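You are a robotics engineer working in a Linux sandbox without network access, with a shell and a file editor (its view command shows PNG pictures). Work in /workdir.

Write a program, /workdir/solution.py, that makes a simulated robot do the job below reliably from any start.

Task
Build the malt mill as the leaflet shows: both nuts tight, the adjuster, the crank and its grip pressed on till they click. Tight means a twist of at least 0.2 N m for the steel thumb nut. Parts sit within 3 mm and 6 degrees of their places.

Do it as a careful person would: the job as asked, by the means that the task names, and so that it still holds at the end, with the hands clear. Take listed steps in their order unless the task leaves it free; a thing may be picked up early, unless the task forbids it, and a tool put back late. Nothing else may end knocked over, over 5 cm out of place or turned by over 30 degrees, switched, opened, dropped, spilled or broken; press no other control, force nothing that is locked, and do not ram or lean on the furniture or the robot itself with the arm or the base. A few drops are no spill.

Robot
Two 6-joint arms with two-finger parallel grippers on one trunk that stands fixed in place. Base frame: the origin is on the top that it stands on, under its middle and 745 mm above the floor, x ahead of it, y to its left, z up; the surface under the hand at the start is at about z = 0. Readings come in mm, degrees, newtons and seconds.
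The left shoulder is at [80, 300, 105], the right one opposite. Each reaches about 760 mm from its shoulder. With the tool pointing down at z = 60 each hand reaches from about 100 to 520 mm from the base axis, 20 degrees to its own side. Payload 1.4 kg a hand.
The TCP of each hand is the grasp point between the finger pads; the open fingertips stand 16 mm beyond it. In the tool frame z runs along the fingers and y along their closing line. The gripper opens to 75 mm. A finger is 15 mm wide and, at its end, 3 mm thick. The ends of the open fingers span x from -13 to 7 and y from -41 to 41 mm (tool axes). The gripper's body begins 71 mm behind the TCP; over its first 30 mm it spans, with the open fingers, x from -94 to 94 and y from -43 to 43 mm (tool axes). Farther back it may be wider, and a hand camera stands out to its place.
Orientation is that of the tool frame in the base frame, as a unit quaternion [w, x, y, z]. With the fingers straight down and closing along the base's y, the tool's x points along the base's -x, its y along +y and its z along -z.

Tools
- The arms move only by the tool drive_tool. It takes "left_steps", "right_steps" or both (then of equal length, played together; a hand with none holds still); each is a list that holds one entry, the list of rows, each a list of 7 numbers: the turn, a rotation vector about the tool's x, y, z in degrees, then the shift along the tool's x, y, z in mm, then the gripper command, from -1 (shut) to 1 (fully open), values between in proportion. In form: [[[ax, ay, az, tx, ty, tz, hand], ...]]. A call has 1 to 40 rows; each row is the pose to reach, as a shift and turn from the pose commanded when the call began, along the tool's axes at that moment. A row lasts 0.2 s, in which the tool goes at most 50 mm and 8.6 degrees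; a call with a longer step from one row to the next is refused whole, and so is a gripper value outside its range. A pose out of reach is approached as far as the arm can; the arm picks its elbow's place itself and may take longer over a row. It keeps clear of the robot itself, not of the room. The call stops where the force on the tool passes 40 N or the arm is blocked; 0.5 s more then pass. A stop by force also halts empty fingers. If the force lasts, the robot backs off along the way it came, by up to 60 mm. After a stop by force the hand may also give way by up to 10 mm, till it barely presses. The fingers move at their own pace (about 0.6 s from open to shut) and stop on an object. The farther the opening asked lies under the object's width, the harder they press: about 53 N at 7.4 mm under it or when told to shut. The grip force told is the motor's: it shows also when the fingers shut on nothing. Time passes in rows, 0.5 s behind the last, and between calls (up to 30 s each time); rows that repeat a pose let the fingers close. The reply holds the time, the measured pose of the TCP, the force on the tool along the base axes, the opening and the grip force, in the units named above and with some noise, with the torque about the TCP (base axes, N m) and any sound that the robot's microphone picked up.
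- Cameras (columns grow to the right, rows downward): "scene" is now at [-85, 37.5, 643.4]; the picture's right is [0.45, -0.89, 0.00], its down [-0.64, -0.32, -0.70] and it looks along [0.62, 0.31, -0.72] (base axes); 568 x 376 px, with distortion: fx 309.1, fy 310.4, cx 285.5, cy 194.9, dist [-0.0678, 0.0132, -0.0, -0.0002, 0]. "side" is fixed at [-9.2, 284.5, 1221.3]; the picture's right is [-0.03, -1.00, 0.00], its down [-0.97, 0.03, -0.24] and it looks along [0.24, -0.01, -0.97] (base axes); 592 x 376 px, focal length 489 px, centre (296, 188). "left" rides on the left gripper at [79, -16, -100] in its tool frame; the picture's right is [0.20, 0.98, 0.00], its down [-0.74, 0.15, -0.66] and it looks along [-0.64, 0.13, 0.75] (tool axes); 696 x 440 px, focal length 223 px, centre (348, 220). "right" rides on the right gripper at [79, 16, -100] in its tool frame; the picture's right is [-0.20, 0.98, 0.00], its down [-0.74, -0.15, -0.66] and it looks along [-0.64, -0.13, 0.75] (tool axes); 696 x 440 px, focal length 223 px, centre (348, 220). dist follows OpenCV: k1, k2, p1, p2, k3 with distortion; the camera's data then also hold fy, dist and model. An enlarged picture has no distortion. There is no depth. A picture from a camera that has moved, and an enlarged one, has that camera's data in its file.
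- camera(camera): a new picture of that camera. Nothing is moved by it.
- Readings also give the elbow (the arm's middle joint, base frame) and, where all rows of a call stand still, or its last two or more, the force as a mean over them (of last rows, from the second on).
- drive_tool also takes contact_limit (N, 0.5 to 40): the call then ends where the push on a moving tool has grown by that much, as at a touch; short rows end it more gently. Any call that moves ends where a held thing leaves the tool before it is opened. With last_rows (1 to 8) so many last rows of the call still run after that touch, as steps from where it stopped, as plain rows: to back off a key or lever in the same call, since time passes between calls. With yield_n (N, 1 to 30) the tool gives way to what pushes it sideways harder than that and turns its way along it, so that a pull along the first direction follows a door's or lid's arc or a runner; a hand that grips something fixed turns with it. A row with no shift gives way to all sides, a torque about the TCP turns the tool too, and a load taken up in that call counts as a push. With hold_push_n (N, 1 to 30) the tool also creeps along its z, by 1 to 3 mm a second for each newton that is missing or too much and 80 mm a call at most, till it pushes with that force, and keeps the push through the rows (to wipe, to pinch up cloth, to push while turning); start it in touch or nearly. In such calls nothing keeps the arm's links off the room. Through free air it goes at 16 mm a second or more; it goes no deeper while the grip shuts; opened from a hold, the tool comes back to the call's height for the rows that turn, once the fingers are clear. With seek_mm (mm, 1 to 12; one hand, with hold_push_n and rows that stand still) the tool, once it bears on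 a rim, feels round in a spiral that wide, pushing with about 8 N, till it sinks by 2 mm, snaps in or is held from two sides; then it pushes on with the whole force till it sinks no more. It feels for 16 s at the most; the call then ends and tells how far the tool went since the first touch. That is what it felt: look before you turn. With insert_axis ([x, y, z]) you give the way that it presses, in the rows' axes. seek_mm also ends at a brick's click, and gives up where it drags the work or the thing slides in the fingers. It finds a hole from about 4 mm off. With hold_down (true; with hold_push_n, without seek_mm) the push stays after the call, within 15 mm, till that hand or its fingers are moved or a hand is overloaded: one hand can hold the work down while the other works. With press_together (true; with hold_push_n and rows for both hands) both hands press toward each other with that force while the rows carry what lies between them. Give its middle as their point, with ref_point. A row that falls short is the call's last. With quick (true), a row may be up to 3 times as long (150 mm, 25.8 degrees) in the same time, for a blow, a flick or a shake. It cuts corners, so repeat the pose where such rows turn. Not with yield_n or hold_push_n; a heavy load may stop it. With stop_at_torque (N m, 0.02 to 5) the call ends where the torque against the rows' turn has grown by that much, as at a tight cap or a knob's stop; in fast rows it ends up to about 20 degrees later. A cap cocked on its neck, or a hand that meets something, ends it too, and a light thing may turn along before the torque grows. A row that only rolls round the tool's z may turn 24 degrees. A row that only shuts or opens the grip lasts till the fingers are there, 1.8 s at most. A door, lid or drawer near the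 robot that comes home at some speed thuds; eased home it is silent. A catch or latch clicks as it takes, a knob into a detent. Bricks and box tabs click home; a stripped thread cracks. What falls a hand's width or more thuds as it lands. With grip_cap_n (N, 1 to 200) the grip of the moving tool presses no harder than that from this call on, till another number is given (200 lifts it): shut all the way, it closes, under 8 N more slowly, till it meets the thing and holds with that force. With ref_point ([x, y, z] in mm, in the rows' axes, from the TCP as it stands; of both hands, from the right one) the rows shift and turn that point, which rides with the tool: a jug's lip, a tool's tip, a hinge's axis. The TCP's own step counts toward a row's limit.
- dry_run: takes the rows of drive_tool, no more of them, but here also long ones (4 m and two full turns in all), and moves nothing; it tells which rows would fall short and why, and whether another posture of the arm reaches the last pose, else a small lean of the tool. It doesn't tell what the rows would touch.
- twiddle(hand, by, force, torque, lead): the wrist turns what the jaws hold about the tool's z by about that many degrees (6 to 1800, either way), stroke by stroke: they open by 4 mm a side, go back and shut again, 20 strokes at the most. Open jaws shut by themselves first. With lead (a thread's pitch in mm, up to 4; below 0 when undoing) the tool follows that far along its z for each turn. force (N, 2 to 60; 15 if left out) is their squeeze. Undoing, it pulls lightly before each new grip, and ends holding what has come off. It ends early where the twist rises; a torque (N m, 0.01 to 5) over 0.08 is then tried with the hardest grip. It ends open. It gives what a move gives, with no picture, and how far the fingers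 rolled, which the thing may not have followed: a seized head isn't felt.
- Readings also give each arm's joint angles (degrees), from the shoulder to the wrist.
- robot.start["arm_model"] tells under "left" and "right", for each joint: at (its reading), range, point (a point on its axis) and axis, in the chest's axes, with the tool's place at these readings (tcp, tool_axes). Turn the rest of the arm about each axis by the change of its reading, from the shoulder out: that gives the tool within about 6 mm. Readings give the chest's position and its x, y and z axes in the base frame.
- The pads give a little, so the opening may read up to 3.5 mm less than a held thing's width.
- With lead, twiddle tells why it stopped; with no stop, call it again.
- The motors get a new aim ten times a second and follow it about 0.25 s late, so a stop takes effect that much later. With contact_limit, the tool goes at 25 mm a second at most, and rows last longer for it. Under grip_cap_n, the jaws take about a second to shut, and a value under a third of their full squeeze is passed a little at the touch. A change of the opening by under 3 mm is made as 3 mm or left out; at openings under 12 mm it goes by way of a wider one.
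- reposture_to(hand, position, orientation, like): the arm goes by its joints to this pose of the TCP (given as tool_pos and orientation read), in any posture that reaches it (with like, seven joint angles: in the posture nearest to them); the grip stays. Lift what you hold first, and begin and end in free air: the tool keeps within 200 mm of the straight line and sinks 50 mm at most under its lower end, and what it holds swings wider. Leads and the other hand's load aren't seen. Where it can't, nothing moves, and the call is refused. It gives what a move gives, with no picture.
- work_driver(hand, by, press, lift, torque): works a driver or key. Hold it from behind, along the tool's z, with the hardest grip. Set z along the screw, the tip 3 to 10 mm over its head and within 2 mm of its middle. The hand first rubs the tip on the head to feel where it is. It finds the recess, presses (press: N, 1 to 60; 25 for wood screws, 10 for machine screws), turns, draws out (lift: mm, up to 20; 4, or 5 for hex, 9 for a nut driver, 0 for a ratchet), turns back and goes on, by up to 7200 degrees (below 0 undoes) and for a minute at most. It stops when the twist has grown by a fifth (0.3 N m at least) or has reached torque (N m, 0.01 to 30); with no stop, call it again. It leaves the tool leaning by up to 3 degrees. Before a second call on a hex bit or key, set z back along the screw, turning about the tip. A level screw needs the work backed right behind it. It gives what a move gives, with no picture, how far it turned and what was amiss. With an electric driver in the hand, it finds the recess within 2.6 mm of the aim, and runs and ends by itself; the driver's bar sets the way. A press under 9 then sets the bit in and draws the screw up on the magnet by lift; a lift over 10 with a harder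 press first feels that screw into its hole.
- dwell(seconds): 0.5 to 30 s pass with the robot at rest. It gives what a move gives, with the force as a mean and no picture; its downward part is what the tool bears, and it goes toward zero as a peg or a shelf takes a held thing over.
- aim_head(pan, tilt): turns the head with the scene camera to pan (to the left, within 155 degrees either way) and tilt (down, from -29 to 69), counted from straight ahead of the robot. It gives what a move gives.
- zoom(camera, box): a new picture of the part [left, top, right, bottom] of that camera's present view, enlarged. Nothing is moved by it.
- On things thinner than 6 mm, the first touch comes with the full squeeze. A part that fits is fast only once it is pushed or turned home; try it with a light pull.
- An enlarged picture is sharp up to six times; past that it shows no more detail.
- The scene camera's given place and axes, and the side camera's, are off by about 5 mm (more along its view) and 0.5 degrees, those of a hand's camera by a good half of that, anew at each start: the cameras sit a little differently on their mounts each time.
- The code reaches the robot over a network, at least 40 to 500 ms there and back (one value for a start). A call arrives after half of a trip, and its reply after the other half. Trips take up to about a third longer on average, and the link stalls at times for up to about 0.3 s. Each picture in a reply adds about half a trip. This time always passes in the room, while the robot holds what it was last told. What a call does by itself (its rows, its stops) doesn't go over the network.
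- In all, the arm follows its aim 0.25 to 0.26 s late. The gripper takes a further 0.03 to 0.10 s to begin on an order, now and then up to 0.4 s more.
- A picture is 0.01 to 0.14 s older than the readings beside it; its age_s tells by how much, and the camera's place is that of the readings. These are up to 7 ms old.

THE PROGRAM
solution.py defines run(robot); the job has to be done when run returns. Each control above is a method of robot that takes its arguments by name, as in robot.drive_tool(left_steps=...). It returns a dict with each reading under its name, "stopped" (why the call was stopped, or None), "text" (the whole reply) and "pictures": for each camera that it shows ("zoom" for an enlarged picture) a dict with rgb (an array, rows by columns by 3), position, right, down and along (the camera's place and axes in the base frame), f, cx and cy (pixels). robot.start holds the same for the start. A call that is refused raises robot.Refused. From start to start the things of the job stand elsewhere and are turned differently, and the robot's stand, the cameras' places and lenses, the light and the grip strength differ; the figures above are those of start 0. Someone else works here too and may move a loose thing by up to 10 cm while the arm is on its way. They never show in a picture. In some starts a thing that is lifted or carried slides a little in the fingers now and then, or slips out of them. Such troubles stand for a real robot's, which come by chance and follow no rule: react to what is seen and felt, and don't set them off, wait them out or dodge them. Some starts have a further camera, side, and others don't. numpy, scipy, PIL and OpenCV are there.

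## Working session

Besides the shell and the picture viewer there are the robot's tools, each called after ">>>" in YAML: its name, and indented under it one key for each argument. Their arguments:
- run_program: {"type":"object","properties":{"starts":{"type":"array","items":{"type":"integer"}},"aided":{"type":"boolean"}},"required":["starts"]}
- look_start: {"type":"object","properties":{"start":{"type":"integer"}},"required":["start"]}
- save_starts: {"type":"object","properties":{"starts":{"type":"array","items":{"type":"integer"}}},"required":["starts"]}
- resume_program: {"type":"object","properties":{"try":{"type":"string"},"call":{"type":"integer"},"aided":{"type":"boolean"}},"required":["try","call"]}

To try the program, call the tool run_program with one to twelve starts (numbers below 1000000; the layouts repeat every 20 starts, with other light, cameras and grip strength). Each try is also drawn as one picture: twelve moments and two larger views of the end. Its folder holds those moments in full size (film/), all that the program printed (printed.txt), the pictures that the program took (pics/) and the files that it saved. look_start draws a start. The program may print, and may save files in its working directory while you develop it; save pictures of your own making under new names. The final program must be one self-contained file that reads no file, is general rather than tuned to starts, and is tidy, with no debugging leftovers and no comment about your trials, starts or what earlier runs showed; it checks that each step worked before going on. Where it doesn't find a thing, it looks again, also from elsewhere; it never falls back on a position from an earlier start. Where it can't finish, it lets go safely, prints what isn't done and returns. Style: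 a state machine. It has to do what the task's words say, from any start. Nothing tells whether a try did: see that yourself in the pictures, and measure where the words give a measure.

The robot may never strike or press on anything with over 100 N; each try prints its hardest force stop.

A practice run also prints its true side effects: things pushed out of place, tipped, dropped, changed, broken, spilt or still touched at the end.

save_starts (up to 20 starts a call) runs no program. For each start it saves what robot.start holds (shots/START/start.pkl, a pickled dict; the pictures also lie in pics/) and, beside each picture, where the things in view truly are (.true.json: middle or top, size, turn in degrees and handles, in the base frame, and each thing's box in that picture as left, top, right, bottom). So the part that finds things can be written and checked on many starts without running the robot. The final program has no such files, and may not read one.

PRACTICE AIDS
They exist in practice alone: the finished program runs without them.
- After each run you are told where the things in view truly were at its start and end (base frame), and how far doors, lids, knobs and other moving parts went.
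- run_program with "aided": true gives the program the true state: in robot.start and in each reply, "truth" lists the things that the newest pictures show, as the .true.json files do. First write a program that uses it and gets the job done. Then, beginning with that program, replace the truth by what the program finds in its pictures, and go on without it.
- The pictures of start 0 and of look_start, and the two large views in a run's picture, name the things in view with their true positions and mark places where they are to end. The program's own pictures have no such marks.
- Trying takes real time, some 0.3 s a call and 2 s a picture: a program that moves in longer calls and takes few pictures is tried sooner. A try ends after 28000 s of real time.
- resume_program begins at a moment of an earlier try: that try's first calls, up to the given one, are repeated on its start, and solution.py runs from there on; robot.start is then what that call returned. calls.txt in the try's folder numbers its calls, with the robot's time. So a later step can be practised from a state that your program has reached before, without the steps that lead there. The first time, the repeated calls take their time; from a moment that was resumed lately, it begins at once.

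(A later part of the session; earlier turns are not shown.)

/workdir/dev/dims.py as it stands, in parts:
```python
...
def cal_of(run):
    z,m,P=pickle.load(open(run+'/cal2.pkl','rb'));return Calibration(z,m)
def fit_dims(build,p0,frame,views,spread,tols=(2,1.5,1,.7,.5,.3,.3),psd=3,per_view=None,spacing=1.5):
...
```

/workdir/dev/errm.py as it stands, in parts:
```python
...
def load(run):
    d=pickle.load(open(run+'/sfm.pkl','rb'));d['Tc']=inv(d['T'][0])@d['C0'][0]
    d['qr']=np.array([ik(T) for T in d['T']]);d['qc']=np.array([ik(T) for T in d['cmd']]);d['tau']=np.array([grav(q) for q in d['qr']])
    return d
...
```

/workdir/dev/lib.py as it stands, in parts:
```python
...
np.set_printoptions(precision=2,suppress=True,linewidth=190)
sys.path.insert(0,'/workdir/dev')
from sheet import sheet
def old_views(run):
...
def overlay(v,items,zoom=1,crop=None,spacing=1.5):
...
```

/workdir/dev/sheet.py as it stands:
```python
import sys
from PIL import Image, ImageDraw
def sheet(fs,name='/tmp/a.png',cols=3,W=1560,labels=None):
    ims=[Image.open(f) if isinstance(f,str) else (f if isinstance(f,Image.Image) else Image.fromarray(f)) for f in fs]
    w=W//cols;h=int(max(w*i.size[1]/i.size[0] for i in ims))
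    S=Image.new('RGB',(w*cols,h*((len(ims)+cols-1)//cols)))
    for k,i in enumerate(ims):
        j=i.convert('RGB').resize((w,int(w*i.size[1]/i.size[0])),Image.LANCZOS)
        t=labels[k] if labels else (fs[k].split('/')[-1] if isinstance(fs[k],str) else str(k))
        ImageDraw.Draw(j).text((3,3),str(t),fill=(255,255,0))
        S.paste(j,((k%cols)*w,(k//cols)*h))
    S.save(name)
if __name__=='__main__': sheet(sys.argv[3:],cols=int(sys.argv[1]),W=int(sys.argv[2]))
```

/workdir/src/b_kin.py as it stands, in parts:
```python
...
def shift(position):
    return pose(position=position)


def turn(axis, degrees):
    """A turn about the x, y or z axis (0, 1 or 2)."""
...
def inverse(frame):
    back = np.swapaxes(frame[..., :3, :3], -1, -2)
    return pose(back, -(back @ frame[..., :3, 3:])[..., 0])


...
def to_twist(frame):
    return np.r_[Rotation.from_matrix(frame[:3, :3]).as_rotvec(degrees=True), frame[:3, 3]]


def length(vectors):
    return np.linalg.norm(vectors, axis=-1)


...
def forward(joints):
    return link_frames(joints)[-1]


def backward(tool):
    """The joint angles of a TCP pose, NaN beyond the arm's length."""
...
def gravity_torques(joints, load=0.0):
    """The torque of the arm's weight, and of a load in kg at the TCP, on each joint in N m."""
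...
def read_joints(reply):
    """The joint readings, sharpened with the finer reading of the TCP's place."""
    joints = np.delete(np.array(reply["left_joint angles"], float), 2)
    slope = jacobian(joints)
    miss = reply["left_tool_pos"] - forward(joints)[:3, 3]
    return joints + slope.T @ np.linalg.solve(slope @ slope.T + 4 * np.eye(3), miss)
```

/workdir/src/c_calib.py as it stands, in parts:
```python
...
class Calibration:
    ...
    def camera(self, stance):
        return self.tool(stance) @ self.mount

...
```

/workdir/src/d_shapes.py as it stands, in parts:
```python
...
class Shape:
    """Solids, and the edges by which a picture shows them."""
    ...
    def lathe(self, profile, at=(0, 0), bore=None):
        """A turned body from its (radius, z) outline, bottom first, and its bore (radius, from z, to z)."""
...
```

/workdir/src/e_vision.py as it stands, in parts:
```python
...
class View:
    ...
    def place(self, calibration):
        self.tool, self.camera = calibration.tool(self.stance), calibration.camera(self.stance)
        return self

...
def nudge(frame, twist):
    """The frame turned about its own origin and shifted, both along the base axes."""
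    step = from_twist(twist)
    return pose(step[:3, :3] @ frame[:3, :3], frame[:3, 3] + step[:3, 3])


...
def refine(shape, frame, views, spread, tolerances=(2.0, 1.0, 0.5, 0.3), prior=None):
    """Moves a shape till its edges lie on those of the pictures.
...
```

View /tmp/a.png

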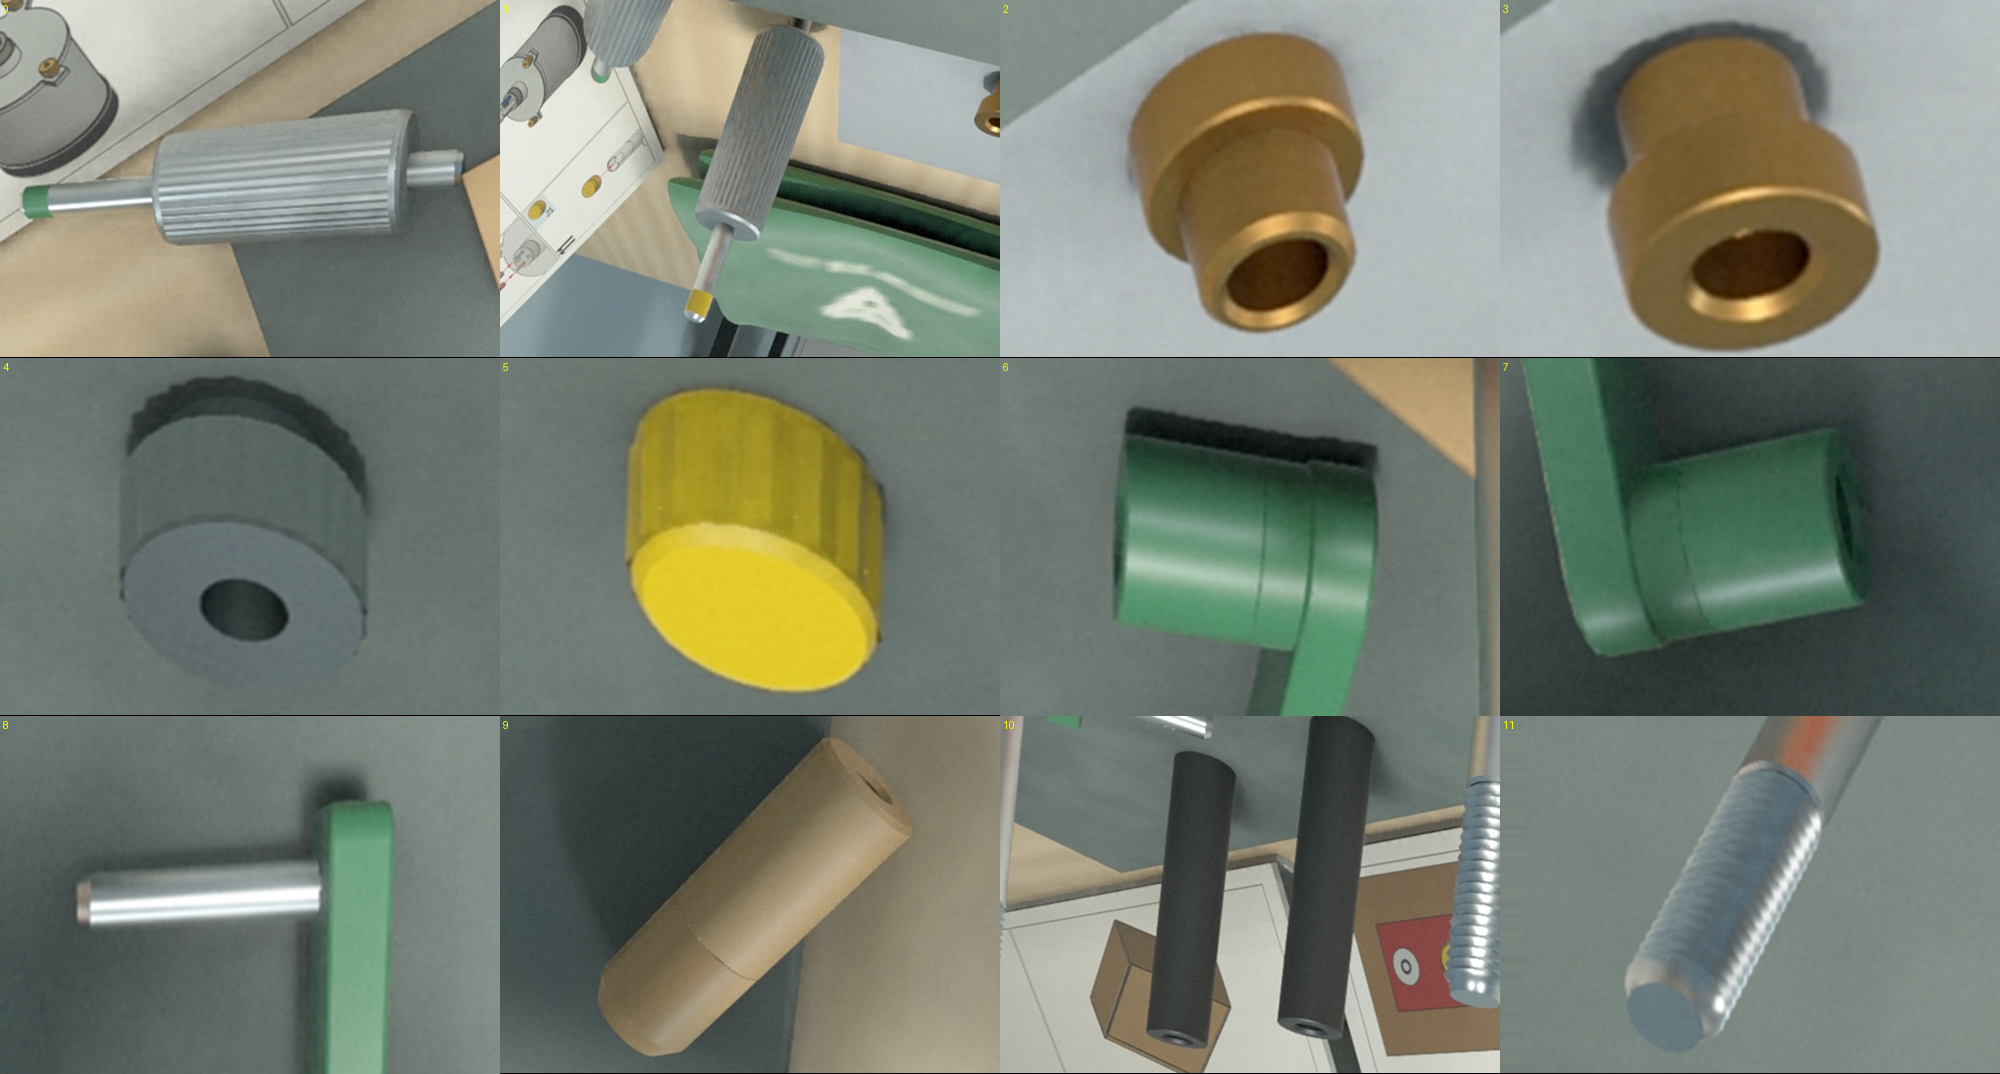

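```bash
cd /workdir && cat > dev/d2.py <<'E'
from dims import *
import inspect
def dflt(f): return {k:v.default for k,v in inspect.signature(f).parameters.items()}
def bush(R=11,r=8,b=5.2,H=16.5,h=9.5,c=1): return Shape().lathe([(r-c,0),(r,c),(r,h),(R,h),(R,H)],bore=(b+c,0,H))
def ring(R=11.5,b=5.4,H=9): return Shape().lathe([(R,0),(R,H)],bore=(b,0,H))
def nut(R=12,r=9,b=4,H=16,h=4): return Shape().lathe([(r,0),(r,h),(R,h),(R,H)],bore=(b,0,H))
def adj(R=11.3,H=16,c=1): return Shape().lathe([(R,0),(R,H-c),(R-c,H)])
def tube(R=10,b=4.5,H=93): return Shape().lathe([(R,0),(R,H)],bore=(b,0,H))
def roller(H=145,j=17,t=94,r=5,R=16,c=1): return Shape().lathe([(r-c,0),(r,c),(r,j),(R-c,j),(R,j+c),(R,t-c),(R-c,t),(r,t),(r,H-c),(r-c,H)])
def grip(R=11.5,H=60,b=4.5,c=1,d=2): return Shape().lathe([(R-c,0),(R,c),(R,H-d),(R-d,H)],bore=(b,0,40))
def crank(D=100,R=11,h=22,t=30,W=20,r=4,P=68,e=10): 
    return Shape().lathe([(R,0),(R,t)],bore=(5.5,0,18)).box((D/2+e/2,0,(h+t)/2),(D+e,W,t-h)).lathe([(r,t),(r,P-1),(r-1,P)],(D,0))
def block(S=36,H=20,b=6): return Shape().box((0,0,H/2),(S,S,H),[(0,0,b)])
def rest(L=40,W=14,H=20): return Shape().box((0,0,H/2),(L,W,H))
def plate(L=156,W=54,T=10,h=16.5,r=8.3,g=60,r1=4.6,r2=4.6): return Shape().box((0,0,T/2),(L,W,T),[(h,0,r),(-h,0,r),(g,0,r1),(-g,0,r2)])
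def base(BL=200,BW=110,BT=13,T=12,L=156,W=54,h=16.5,r=8.3,g=60,rr=4,top=149):
    s=Shape().box((0,0,BT/2),(BL,BW,BT)).box((0,0,BT+T/2),(L,W,T),[(h,0,r),(-h,0,r)])
    for k in(-1,1): s.lathe([(rr,BT+T),(rr,top-1),(rr-1,top)],(k*g,0))
    return s
c=cal_of('runs/007_start0');V8=[v.place(c) for v in old_views('runs/008_start0')];V7=[v.place(c) for v in old_views('runs/007_start0') if v.tag=='cal']
def lie(yaw): return turn(2,yaw)@turn(1,90)
def search(sh,F,V,sp):
    best=None
    for dx in(0,6,12):
      for dy in(-6,0,6):
       for dz in (-4,4):
        f=refine(sh,shift([dx,dy,dz])@F,V,sp,(4,2,1,.5))
        if best is None or f.support*f.points**.5>best.support*best.points**.5: best=f
    return best.frame
if __name__=='__main__':
  up=[1,1,.01,8,8,8];ims=[]
  for name,b,F,idx,sp in [('bushflip',bush,shift([282,721,16.5])@turn(0,180),[6,7],up),('bush',bush,shift([346,723,0]),[2,3,7],up),('ring',ring,shift([394,576,12]),[8,9,1],up),('nut',nut,shift([315,142,12]),[10,11,12,18,19],up),
    ('adj',adj,shift([280,96,12]),[11,12,13],up),('tube',tube,shift([470,150,12]),[14,15],up),('short',lambda H=133,j=17,t=94,r=5,R=16,c=1:roller(H,j,t,r,R,c),shift([441,705,0]),[0,2,3,1],up),
    ('long',roller,shift([510,682,28])@lie(65)@shift([0,0,-72]),[0,1,2,26],[3,3,3,8,8,8]),
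    ('block',block,shift([470,600,12]),[0,1,26,27,9],[1,1,3,8,8,8]),('block2',block,shift([470,520,12]),[26,27],[1,1,3,8,8,8]),('rest',rest,shift([365,40,12]),[28,29,19],[1,1,30,8,8,8]),
    ('plate',plate,shift([460,320,22])@turn(2,90),[16,17],[1,1,3,8,8,8])]:
    V=[V8[i] for i in idx];G=search(b(),F,V,sp)
    print(name,'true',F[:3,3],end=' ');sh,G,s=fit_dims(b,dflt(b),G,V,np.array(sp),tols=(1.5,1,.7,.5,.3,.2,.2),spacing=1,psd=2)
    ims+=[overlay(v,[(sh,nudge(G,s[i]))],2,1.3,1.5) for i,v in enumerate(V[:2])]
  sheet(ims,cols=6,W=2100)
E
time python3 dev/d2.py
```

```text
bushflip true [282.  721.   16.5] R=10.99(0.04) r=8.01(0.03) b=4.99(0.05) H=16.41(0.09) h=9.21(0.06) c=1.03(0.03) | pos [292.42 719.51  14.47] z [-0.02 -0.   -1.  ] yaw 0.0 sup 0.77 2 shift rms [0.43 0.08 0.2 ]
bush true [346. 723.   0.] R=10.99(0.03) r=7.79(0.06) b=5.77(0.12) H=15.98(0.11) h=9.04(0.12) c=0.40(0.12) | pos [355.9  720.99  -2.66] z [0.02 0.02 1.  ] yaw -0.0 sup 0.79 3 shift rms [0.6  0.34 0.36]
ring true [394. 576.  12.] R=11.49(0.03) b=5.42(0.03) H=8.20(0.06) | pos [404.68 574.94   8.35] z [ 0.01 -0.01  1.  ] yaw -0.0 sup 0.83 3 shift rms [0.58 0.18 0.04]
nut true [315. 142.  12.] R=11.52(0.02) r=11.28(0.10) b=4.19(0.02) H=15.23(0.12) h=4.12(0.12) | pos [327.88 140.87   9.21] z [0.01 0.   1.  ] yaw -0.0 sup 0.74 5 shift rms [0.36 0.13 0.14]
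adj true [280.  96.  12.] R=11.59(0.03) H=15.47(0.08) c=1.17(0.02) | pos [293.22  94.93   9.22] z [0.01 0.01 1.  ] yaw 0.0 sup 0.77 3 shift rms [0.55 0.22 0.26]
tube true [470. 150.  12.] R=9.81(0.02) b=4.48(0.04) H=92.71(0.17) | pos [482.74 149.63   4.38] z [0.01 0.   1.  ] yaw 0.0 sup 0.70 2 shift rms [0.19 0.35 0.6 ]
short true [441. 705.   0.] H=133.53(0.27) j=17.58(0.19) t=92.02(0.23) r=5.02(0.01) R=15.99(0.02) c=0.14(0.02) | pos [451.18 704.26  -6.8 ] z [ 0.01 -0.01  1.  ] yaw 0.0 sup 0.59 4 shift rms [1.   1.18 1.23]
long true [479.57 616.75  28.  ] H=145.02(0.31) j=16.34(0.06) t=92.01(0.19) r=4.87(0.02) R=16.07(0.03) c=1.12(0.02) | pos [489.51 613.81  22.65] z [ 0.42  0.91 -0.  ] yaw -110.5 sup 0.58 4 shift rms [0.74 0.43 0.42]
block true [470. 600.  12.] S=33.86(0.05) H=17.55(0.04) b=5.52(0.02) | pos [470.76 599.6    7.07] z [ 0.01 -0.01  1.  ] yaw 0.3 sup 0.89 5 shift rms [0.62 0.33 0.23]
block2 true [470. 520.  12.] S=33.85(0.09) H=17.60(0.09) b=5.61(0.03) | pos [471.53 509.9    6.32] z [ 0.01 -0.01  1.  ] yaw 0.2 sup 0.90 2 shift rms [0.4  0.41 0.2 ]
rest true [365.  40.  12.] L=42.56(0.10) W=15.03(0.07) H=22.73(0.07) | pos [379.82  42.12  12.39] z [0.   0.04 1.  ] yaw 0.9 sup 0.66 3 shift rms [0.18 0.09 0.05]
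plate true [460. 320.  22.] L=155.66(0.37) W=53.76(0.13) T=9.43(0.04) h=16.49(0.05) r=8.22(0.03) g=59.93(0.14) r1=4.57(0.04) r2=4.68(0.03) | pos [471.86 319.22  16.77] z [ 0.01 -0.    1.  ] yaw 90.2 sup 0.91 2 shift rms [0.29 0.29 0.34]
real	0m10.698s
user	0m9.776s
sys	0m0.523s
```

View /tmp/a.png

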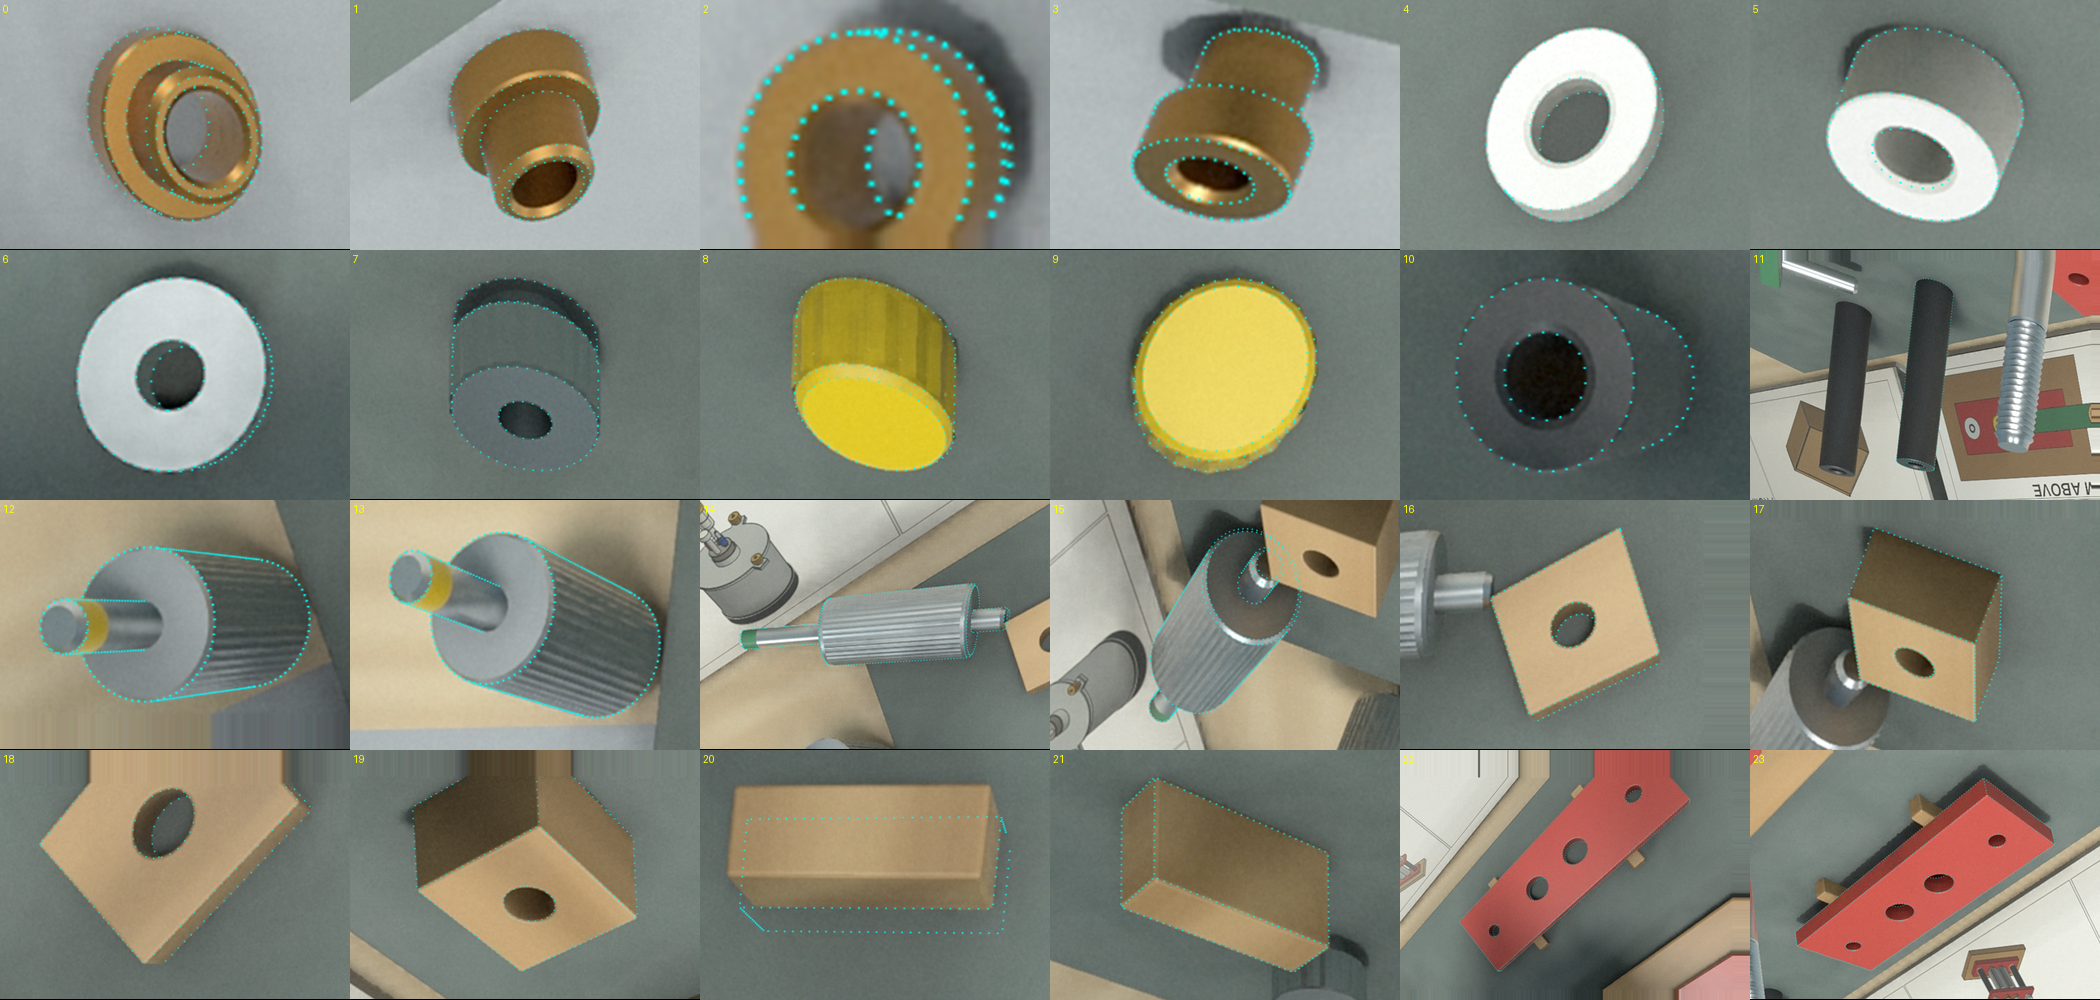

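```bash
cd /workdir && cat > dev/d3.py <<'E'
from d2 import *
ims=[]
B=shift([327,320,8.5])@turn(2,90)
V=[v for v in V7 if length(v.camera[:3,3]-B[:3,3])<330]+[V8[i] for i in(24,25,15,17,19,27)]
for BT,T in((13,12),(15,10),(16,10),(18,10)):
    d=dflt(base);d.update(BT=BT,T=T,top=149)
    G=refine(base(**d),shift([0,0,25-BT-T])@B,V,[1,1,2,5,5,5],(4,3,2,1)).frame
    sh,G,s=fit_dims(base,d,G,V,np.array([1,1,1,5,5,5]),tols=(2,1.5,1,.7,.5,.3),spacing=3,psd=3)
ims+=[overlay(V[i],[(sh,nudge(G,s[i]))],2,1.2,2) for i in(-6,-5,-4)]
V=[V8[i] for i in(18,19,14,10,11)]
best=None
for fl in(90,-90):
  for yaw in range(-180,180,180):
    F=shift([396,151,19])@turn(2,121+yaw)@turn(0,fl)@shift([-50,0,-34])
    f=refine(crank(),F,V,[3,3,5,8,8,8],(6,4,2,1,.5));print(fl,yaw,f.support)
    if best is None or f.support>best.support: best=f
sh,G,s=fit_dims(crank,dflt(crank),best.frame,V,np.array([3,3,3,5,5,5]),tols=(2,1.5,1,.7,.5,.3),spacing=1.5,psd=3);print(G)
ims+=[overlay(V[i],[(sh,nudge(G,s[i]))],2,1.2,2) for i in(0,1,2)]
sheet(ims,cols=3,W=1800)
E
time python3 dev/d3.py; cat > dev/trk2.py <<'E'
from lib import *
E=[];
for run in('runs/007_start0','runs/007_start24','runs/008_start0'):
  L=pickle.load(open(run+'/log.pkl','rb'));prev=None;rows=[]
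  for e in L:
    r=e['reply']
    if 'left_tool_pos' in r:
        q=read_joints(r);c=backward(e['cmd']['left'])
        if prev is not None and e['name']=='drive_tool': rows.append(np.r_[c-q,c-prev,gravity_torques(q),q])
        prev=c
  R=np.array(rows);print(run,len(R))
  for j in range(6):
    m=abs(R[:,6+j])>3;A=np.c_[np.sign(R[m,6+j]),np.ones(m.sum()),R[m,12+j],np.sign(R[m,6+j])*abs(R[m,12+j])];x=np.linalg.lstsq(A,R[m,j],rcond=None)[0]
    x1=np.linalg.lstsq(A[:,:3],R[m,j],rcond=None)[0]
    print(j,m.sum(),x.round(3),'res %.3f'%(R[m,j]-A@x).std(),x1.round(3),'res %.3f'%(R[m,j]-A[:,:3]@x1).std())
print(R[-28:,:12])
E
python3 dev/trk2.py
```

```text
BL=199.34(0.33) BW=109.72(0.18) BT=13.52(0.21) T=12.83(0.07) L=155.65(0.26) W=53.61(0.09) h=16.49(0.05) r=8.20(0.03) g=59.95(0.10) rr=3.91(0.01) top=149.50(0.35) | pos [327.06 319.18  11.51] z [ 0.01 -0.    1.  ] yaw 90.3 sup 0.78 11 shift rms [0.27 0.3  0.27]
BL=199.50(0.33) BW=109.81(0.18) BT=13.56(0.21) T=12.84(0.07) L=155.77(0.26) W=53.65(0.09) h=16.50(0.05) r=8.20(0.03) g=60.00(0.10) rr=3.92(0.01) top=149.62(0.35) | pos [327.11 319.17  11.19] z [ 0.01 -0.    1.  ] yaw 90.3 sup 0.77 11 shift rms [0.27 0.33 0.39]
BL=199.51(0.33) BW=109.81(0.18) BT=13.59(0.21) T=12.84(0.07) L=155.78(0.26) W=53.65(0.09) h=16.51(0.05) r=8.20(0.03) g=60.00(0.10) rr=3.92(0.01) top=149.66(0.35) | pos [327.11 319.17  11.15] z [ 0.01 -0.    1.  ] yaw 90.3 sup 0.77 11 shift rms [0.27 0.33 0.39]
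BL=199.51(0.33) BW=109.81(0.18) BT=13.53(0.21) T=12.85(0.07) L=155.79(0.26) W=53.65(0.09) h=16.51(0.05) r=8.20(0.03) g=60.00(0.10) rr=3.91(0.01) top=145.63(0.35) | pos [327.13 319.14  11.25] z [ 0.01 -0.    1.  ] yaw 90.3 sup 0.77 11 shift rms [0.28 0.34 0.44]
90 -180 0.24569579532887262
90 0 0.09087019563375412
-90 -180 0.395397484621752
-90 0 0.2633394470945738
D=100.87(0.19) R=10.54(0.03) h=24.18(0.05) t=32.54(0.06) W=22.37(0.18) r=3.16(0.02) P=67.23(0.12) e=10.17(0.11) | pos [342.4  176.34  19.53] z [ 0.85  0.53 -0.01] yaw -58.1 sup 0.71 5 shift rms [0.37 0.23 0.48]
[[  0.53  -0.03   0.85 342.4 ]
 [ -0.85   0.02   0.53 176.34]
 [ -0.03  -1.    -0.01  19.53]
 [  0.     0.     0.     1.  ]]
runs/007_start0 84
0 49 [0.1  0.04 0.   0.  ] res 0.290 [0.1  0.04 0.  ] res 0.290
1 59 [ 0.1   0.15 -0.04  0.  ] res 0.262 [ 0.11  0.15 -0.04] res 0.262
2 58 [-0.74 -0.88  0.18  0.14] res 0.458 [ 0.   -0.76  0.16] res 0.462
3 56 [ 0.33  0.04 -0.09 -0.13] res 0.489 [ 0.22  0.07 -0.1 ] res 0.491
4 56 [ 0.28  0.01 -0.21 -0.36] res 0.201 [ 0.22  0.01 -0.12] res 0.204
5 60 [ 0.2  -0.01 -0.    0.  ] res 0.442 [ 0.2  -0.01 -0.  ] res 0.442
runs/007_start24 72
0 49 [ 0.12 -0.05  0.    0.  ] res 0.153 [ 0.12 -0.05  0.  ] res 0.153
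1 57 [ 0.07  0.16 -0.05  0.02] res 0.238 [ 0.18  0.2  -0.06] res 0.240
2 56 [-0.56 -0.85  0.19  0.12] res 0.266 [ 0.08 -0.71  0.17] res 0.271
3 54 [ 0.29 -0.22  0.12 -0.06] res 0.303 [ 0.25 -0.21  0.11] res 0.304
4 56 [ 0.09 -0.06  0.02  0.45] res 0.194 [ 0.16 -0.06 -0.1 ] res 0.199
5 57 [ 0.28 -0.1   0.    0.  ] res 0.254 [ 0.28 -0.1   0.  ] res 0.254
runs/008_start0 78
0 45 [0.12 0.07 0.   0.  ] res 0.263 [0.12 0.07 0.  ] res 0.263
1 38 [ 0.09 -0.2   0.06 -0.  ] res 0.229 [ 0.09 -0.2   0.06] res 0.229
2 47 [ 2.24  0.93 -0.19 -0.38] res 0.394 [ 0.23  0.48 -0.11] res 0.408
3 38 [-0.18  0.43 -0.45  0.48] res 0.435 [ 0.14  0.4  -0.44] res 0.444
4 47 [ 0.22  0.06 -0.18 -0.09] res 0.193 [ 0.21  0.06 -0.12] res 0.193
5 45 [ 0.27  0.09  0.   -0.  ] res 0.384 [0.27 0.09 0.  ] res 0.384
[[  0.28  -0.3    0.39  -0.13  -0.01   0.04   0.09  -0.23   0.45  -0.22  -0.11  -0.14]
 [  0.23  -0.21  -0.01   0.17   0.11   0.04   0.16  -0.12   0.03   0.33   0.11  -0.2 ]
 [  0.35  -0.18   0.04   0.13   0.32   0.3   -0.06  -0.    -0.27   0.17   0.15   0.14]
 [  0.14  -0.25   0.11  -0.06  -0.     0.19   0.13   0.04   0.03  -0.03   0.16   0.1 ]
 [  0.61  -0.39   0.53  -0.59   0.29   0.61   3.59  -1.46  -2.34 -13.18  -6.61   0.92]
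 [  0.28  -0.39   0.57  -0.62   0.21   0.42   0.58  -0.37   0.51  -0.57   0.21   0.6 ]
 [  0.19  -0.44   0.64  -0.65   0.36   0.33  -0.28  -0.05   0.11  -0.09   0.08  -0.1 ]
 [  0.04  -0.22   0.35  -0.49   0.09   0.04  -0.14  -0.09   0.14  -0.1   -0.02  -0.17]
 [ -0.05   0.05  -0.06  -0.19   0.04   0.18  -0.19   0.3   -0.41   0.28  -0.35  -0.36]
 [ -0.04  -0.04   0.2   -0.23  -0.1   -0.07  -0.03   0.17  -0.27   0.16   0.09   0.14]
 [ -0.1   -0.    -0.06   0.03  -0.21  -0.18   0.02  -0.02   0.16   0.04  -0.1   -0.11]
 [ -0.02  -0.02  -0.26   0.12  -0.01   0.23  -0.07   0.03  -0.25   0.27  -0.13  -0.18]
 [ -0.12   0.42  -0.08   0.21  -0.13  -0.1  -10.47   1.34   4.59   2.41  -2.99  -4.44]
 [ -0.1    0.58  -0.23   0.39  -0.19  -0.17  -0.07   0.3   -0.05   0.14  -0.06  -0.07]
 [ -0.03   0.41  -0.29   0.11  -0.03  -0.25  -0.01   0.17  -0.09   0.14  -0.05  -0.08]
 [  0.08   0.32  -0.4    0.05   0.08  -0.28   0.06   0.02  -0.18  -0.04   0.13  -0.03]
 [  0.19   0.08  -0.17   0.17   0.15  -0.     0.06  -0.1   -0.08  -0.11   0.05  -0.01]
 [  0.27  -0.18   0.1   -0.17   0.28   0.17   0.11  -0.23   0.16   0.02   0.11   0.18]
 [  0.16  -0.2    0.09  -0.13   0.26   0.32   0.07  -0.22   0.19  -0.18   0.09   0.15]
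 [  0.1   -0.25   0.12  -0.13   0.23   0.43  -0.06  -0.05   0.03  -0.01  -0.03   0.11]
 [ -0.05   0.67  -1.36   0.67   0.22  -0.46   0.51   9.98 -14.57   0.87   8.01  -5.9 ]
 [  0.05   0.33  -0.71   0.27   0.48  -0.29  -0.03   0.42  -0.88   0.4    0.18  -0.33]
 [ -0.1    0.22  -0.49   0.36   0.01  -0.32   0.01  -0.06   0.1   -0.07   0.09  -0.02]
 [  0.01   0.1   -0.48   0.33   0.01  -0.23  -0.05  -0.18   0.33  -0.08  -0.17  -0.02]
 [ -0.03   0.01  -0.11   0.1    0.    -0.09   0.07  -0.06  -0.02   0.06  -0.02   0.14]
 [  0.01  -0.1    0.18  -0.09  -0.04  -0.03  -0.02  -0.14   0.34  -0.22  -0.06   0.06]
 [  0.03  -0.07   0.18  -0.05  -0.07   0.07   0.02  -0.01   0.14  -0.05  -0.04   0.11]
 [  0.01  -0.08   0.23  -0.01  -0.14   0.18   0.01   0.01   0.04   0.02  -0.04   0.1 ]]
real	0m9.751s
user	0m11.816s
sys	0m0.459s
```

View /tmp/a.png

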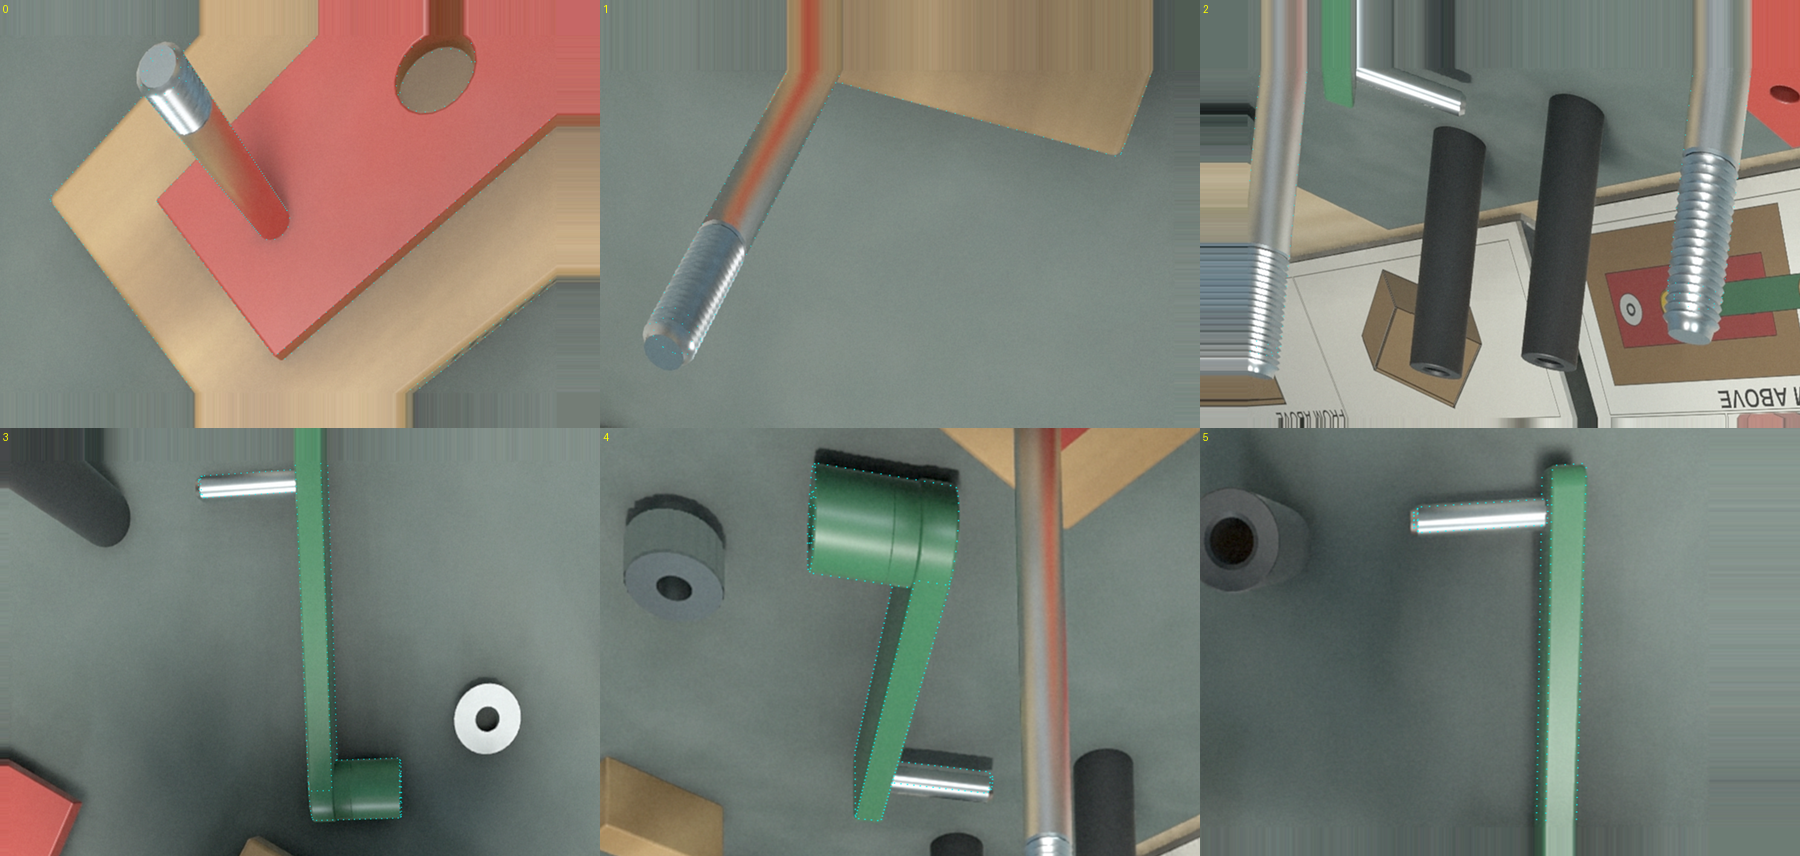

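```bash
cd /workdir
cat > solution.py <<'E'
import sys;sys.path.insert(0,'/workdir/dev')
from lib import *
def run(robot):
    st=dict(aim=None)
    def sync(q):
        T=forward(q);x,y,z,w=Rotation.from_matrix(T[:3,:3]).as_quat();st['aim']=q
        return robot.reposture_to(hand='left',position=T[:3,3].tolist(),orientation=[w,x,y,z])
    def go(q,n,g=-1,rest=0,**k):
        a=st['aim'];rows=[[*to_twist(inverse(forward(a))@forward(a+(q-a)*min(i/n,1))),g] for i in range(1,n+1+rest)];st['aim']=q
        return robot.drive_tool(left_steps=[np.array(rows).tolist()],**k)
    def show(t,r):
        q=read_joints(r);print(t,'%.1f'%r['time_s'],st['aim']-q,forward(st['aim'])[:3,3]-r['left_tool_pos'],r['left_wrist_force'],r['stopped'])
    r=sync(read_joints(robot.start)+[0,-12,-5,-4,0,0]);print(r['text'])
    Z=lambda z,y=520,x=290:backward(shift([x,y,z])@turn(2,40)@turn(1,180))
    q=Z(150);r=go(q+[0,-12,-5,-4,0,0],15);show('go',r);r=go(q,5);show('go',r)
    for i in range(6): show('dw',robot.dwell(seconds=.5 if i<4 else 3))
    for i in range(5): show('step y',go(Z(150,520+1+i),1))
    for i in range(5): show('step -y',go(Z(150,524-i),1))
    r=go(Z(90),12);show('slow',r)
    for i in range(3): show('dw',robot.dwell(seconds=.5))
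    r=go(Z(60),2,rest=6);show('fast+rest',r)
    for i in range(2): show('dw',robot.dwell(seconds=.5))
    r=go(Z(10),25,contact_limit=6);show('touch',r);print(r['text'])
    for i in range(2): show('dw',robot.dwell(seconds=.5))
    r=robot.drive_tool(left_steps=[[[0,0,0,0,0,0,-1]]*5],hold_push_n=15);show('push',r);print(r['text'])
    for i in range(2): show('dw',robot.dwell(seconds=.5))
    r=robot.drive_tool(left_steps=[[[0,0,0,0,0,-10,-1],[0,0,0,0,0,-20,-1]]]);show('up20',r)
    print(robot.dry_run(left_steps=[[[0,0,0,0,0,0,-1]]]))
    r=sync(Z(45));show('sync',r)
    for z in range(40,0,-3): 
        r=go(Z(z),1,rest=2);show('z%d'%z,r)
    r=go(Z(60),5)
E
```

```text
(no output)
```

>>> run_program:
  starts: [0]

```text
start 0: the program ran to its end; ended at 72 s after 50 calls; force stops 0; side effects: none; picture: runs/009_start0/film.png
truly, at the start (base frame, mm): bronze bush middle [223.0, 427.0, 20.0], turned -158.0 degrees; bronze bush middle [282.0, 721.0, 8.0], turned 109.0 degrees; bronze bush middle [157.0, 257.0, 8.0], turned -17.0 degrees; bronze bush middle [346.0, 723.0, 8.0], turned 170.0 degrees; long drive roller middle [510.0, 682.0, 28.0], turned 155.0 degrees; short idler roller middle [441.0, 705.0, 66.0], turned -70.0 degrees; white thrust ring middle [212.0, 591.0, 17.0], turned -49.0 degrees; black spacer tube middle [470.0, 150.0, 59.0], turned -90.0 degrees; white thrust ring middle [394.0, 576.0, 17.0], turned -33.0 degrees; black spacer tube middle [470.0, 80.0, 59.0], turned -90.0 degrees; red end plate middle [460.0, 320.0, 27.0], turned -90.0 degrees; steel thumb nut middle [315.0, 142.0, 20.0], turned -142.0 degrees; steel thumb nut middle [416.0, 3.0, 20.0], turned 116.0 degrees; yellow gap adjuster middle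 [280.0, 96.0, 20.0], turned -120.0 degrees; green crank middle [385.0, 152.0, 23.0], turned 121.0 degrees; wooden crank grip middle [210.0, 152.0, 23.0], turned -42.0 degrees
truly, at the end (base frame, mm): bronze bush middle [223.0, 427.0, 20.0], turned -158.0 degrees; bronze bush middle [282.0, 721.0, 8.0], turned 109.0 degrees; bronze bush middle [157.0, 257.0, 8.0], turned -17.0 degrees; bronze bush middle [346.0, 723.0, 8.0], turned 170.0 degrees; long drive roller middle [510.0, 682.0, 28.0], turned 155.0 degrees; short idler roller middle [441.0, 705.0, 66.0], turned -70.0 degrees; white thrust ring middle [212.0, 591.0, 17.0], turned -49.0 degrees; black spacer tube middle [470.0, 150.0, 59.0], turned -90.0 degrees; white thrust ring middle [394.0, 576.0, 17.0], turned -33.0 degrees; black spacer tube middle [470.0, 80.0, 59.0], turned -90.0 degrees; red end plate middle [460.0, 320.0, 27.0], turned -90.0 degrees; steel thumb nut middle [315.0, 142.0, 20.0], turned -142.0 degrees; steel thumb nut middle [416.0, 3.0, 20.0], turned 116.0 degrees; yellow gap adjuster middle [280.0, 96.0, 20.0], turned -120.0 degrees; green crank middle [385.0, 152.0, 23.0], turned 121.0 degrees; wooden crank grip middle [210.0, 152.0, 23.0], turned -42.0 degrees
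 [0.006, -0.343, 0.939, 0.0]
left_wrist_force: [0.4, 0.5, 10.5]
left_mean force: [0.48, 0.69, 9.52]
left_wrist_torque: [-0.04, 0.08, 0.0]
left_grip_width: 0.0
left_finger_force: 34.1
left_joint angles: [-43.3, 22.5, 0.0, 99.5, 57.4, 89.8, -3.2]
left_elbow: [147.9, 383.0, 349.1]
right_tool_pos: [398.6, -296.2, 127.4]
right_orientation: [-0.01, -0.001, 1.0, 0.003]
right_wrist_force: [-0.3, -0.1, 0.1]
right_mean force: [-0.17, -0.07, 0.25]
right_wrist_torque: [0.01, -0.01, 0.0]
right_grip_width: 75.0
right_finger_force: 0.0
right_joint angles: [0.4, 26.1, 0.0, 72.1, 82.9, 89.7, 0.3]
right_elbow: [196.1, -298.8, 342.1]
left joints allow a turn about the tool's z of: [120.0, -120.0]
chest position: [-0.2, -0.0, 104.9]
chest axes: [[1.0, 0.0, 0.0001], [0.0, 1.0, 0.0002], [-0.0001, -0.0002, 1.0]]
head pan, tilt: [26.6, 45.9]
dw 49.0 [ 0.04  1.82  2.2  -3.33  0.19 -0.07] [ -1.2  -0.6 -19.4] [0.1, 0.3, 9.9] None
dw 50.2 [ 0.04  1.82  2.2  -3.33  0.19 -0.07] [ -1.2  -0.6 -19.4] [-0.2, 0.7, 9.6] None
up20 51.3 [ 0.03  1.83  3.27 -4.86  0.2  -0.07] [ -0.9  -0.2 -24.3] [-0.9, -0.6, -0.3] None
{'stopped': None, 'text': 'every row is in reach', 'every row is in reach': '', 'pictures': {}}
sync 52.4 [ 0.05 -0.39 -0.34  0.28  0.19 -0.17] [0.5 1.  3.4] [-0.9, 0.6, -0.6] None
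z40 53.7 [ 0.05 -0.04  0.02 -0.06  0.19 -0.17] [-0.1  0.4  0.1] [0.6, 0.5, 1.0] None
z37 55.0 [ 0.11  0.15 -0.11 -0.08  0.21 -0.08] [ 0.5  0.6 -0.4] [0.0, 0.0, 0.0] None
z34 56.4 [ 0.1   0.33 -0.11  0.05  0.21 -0.08] [-0.1  0.1 -1.3] [0.2, 0.8, 0.8] None
z31 57.6 [ 0.07  0.42 -0.19  0.01  0.23 -0.08] [ 0.1  0.6 -1.5] [0.6, -1.5, 0.8] None
z28 59.0 [ 0.04  0.38 -0.04 -0.04  0.19 -0.07] [-0.3  0.2 -1.9] [0.0, -0.9, 0.9] None
z25 60.2 [ 0.04  0.57  0.38 -0.65  0.19 -0.07] [-0.4  0.2 -4.8] [-0.4, 0.3, 3.1] None
z22 61.5 [ 0.04  0.78  0.79 -1.27  0.19 -0.07] [-0.4  0.2 -7.7] [-0.1, -0.2, 5.4] None
z19 62.8 [-0.07  0.99  1.19 -1.89  0.2  -0.07] [ -0.8   0.6 -10.6] [0.4, -0.3, 7.5] None
z16 64.1 [-0.    1.21  1.54 -2.45  0.21 -0.08] [ -0.6   0.4 -13.4] [0.7, 0.9, 9.5] None
z13 65.4 [ 0.06  1.93  1.29 -2.41  0.18 -0.07] [ -0.2   0.1 -16.2] [0.8, -0.3, 9.3] None
z10 66.7 [ 0.07  2.16  1.67 -3.02  0.18 -0.07] [ -0.2   0.  -19.1] [-0.4, -0.2, 10.1] None
z7 68.0 [ 0.06  2.39  2.03 -3.61  0.18  0.03] [ -0.2   0.  -22. ] [0.2, 0.1, 12.2] None
z4 69.3 [ 0.03  3.02  1.89 -3.71  0.2  -0.07] [ -0.3   0.3 -24.8] [-0.3, 0.5, 14.7] None
z1 70.6 [ 0.09  3.27  2.24 -4.32  0.22  0.02] [ -0.1   0.1 -27.7] [0.5, 0.4, 16.9] None
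```

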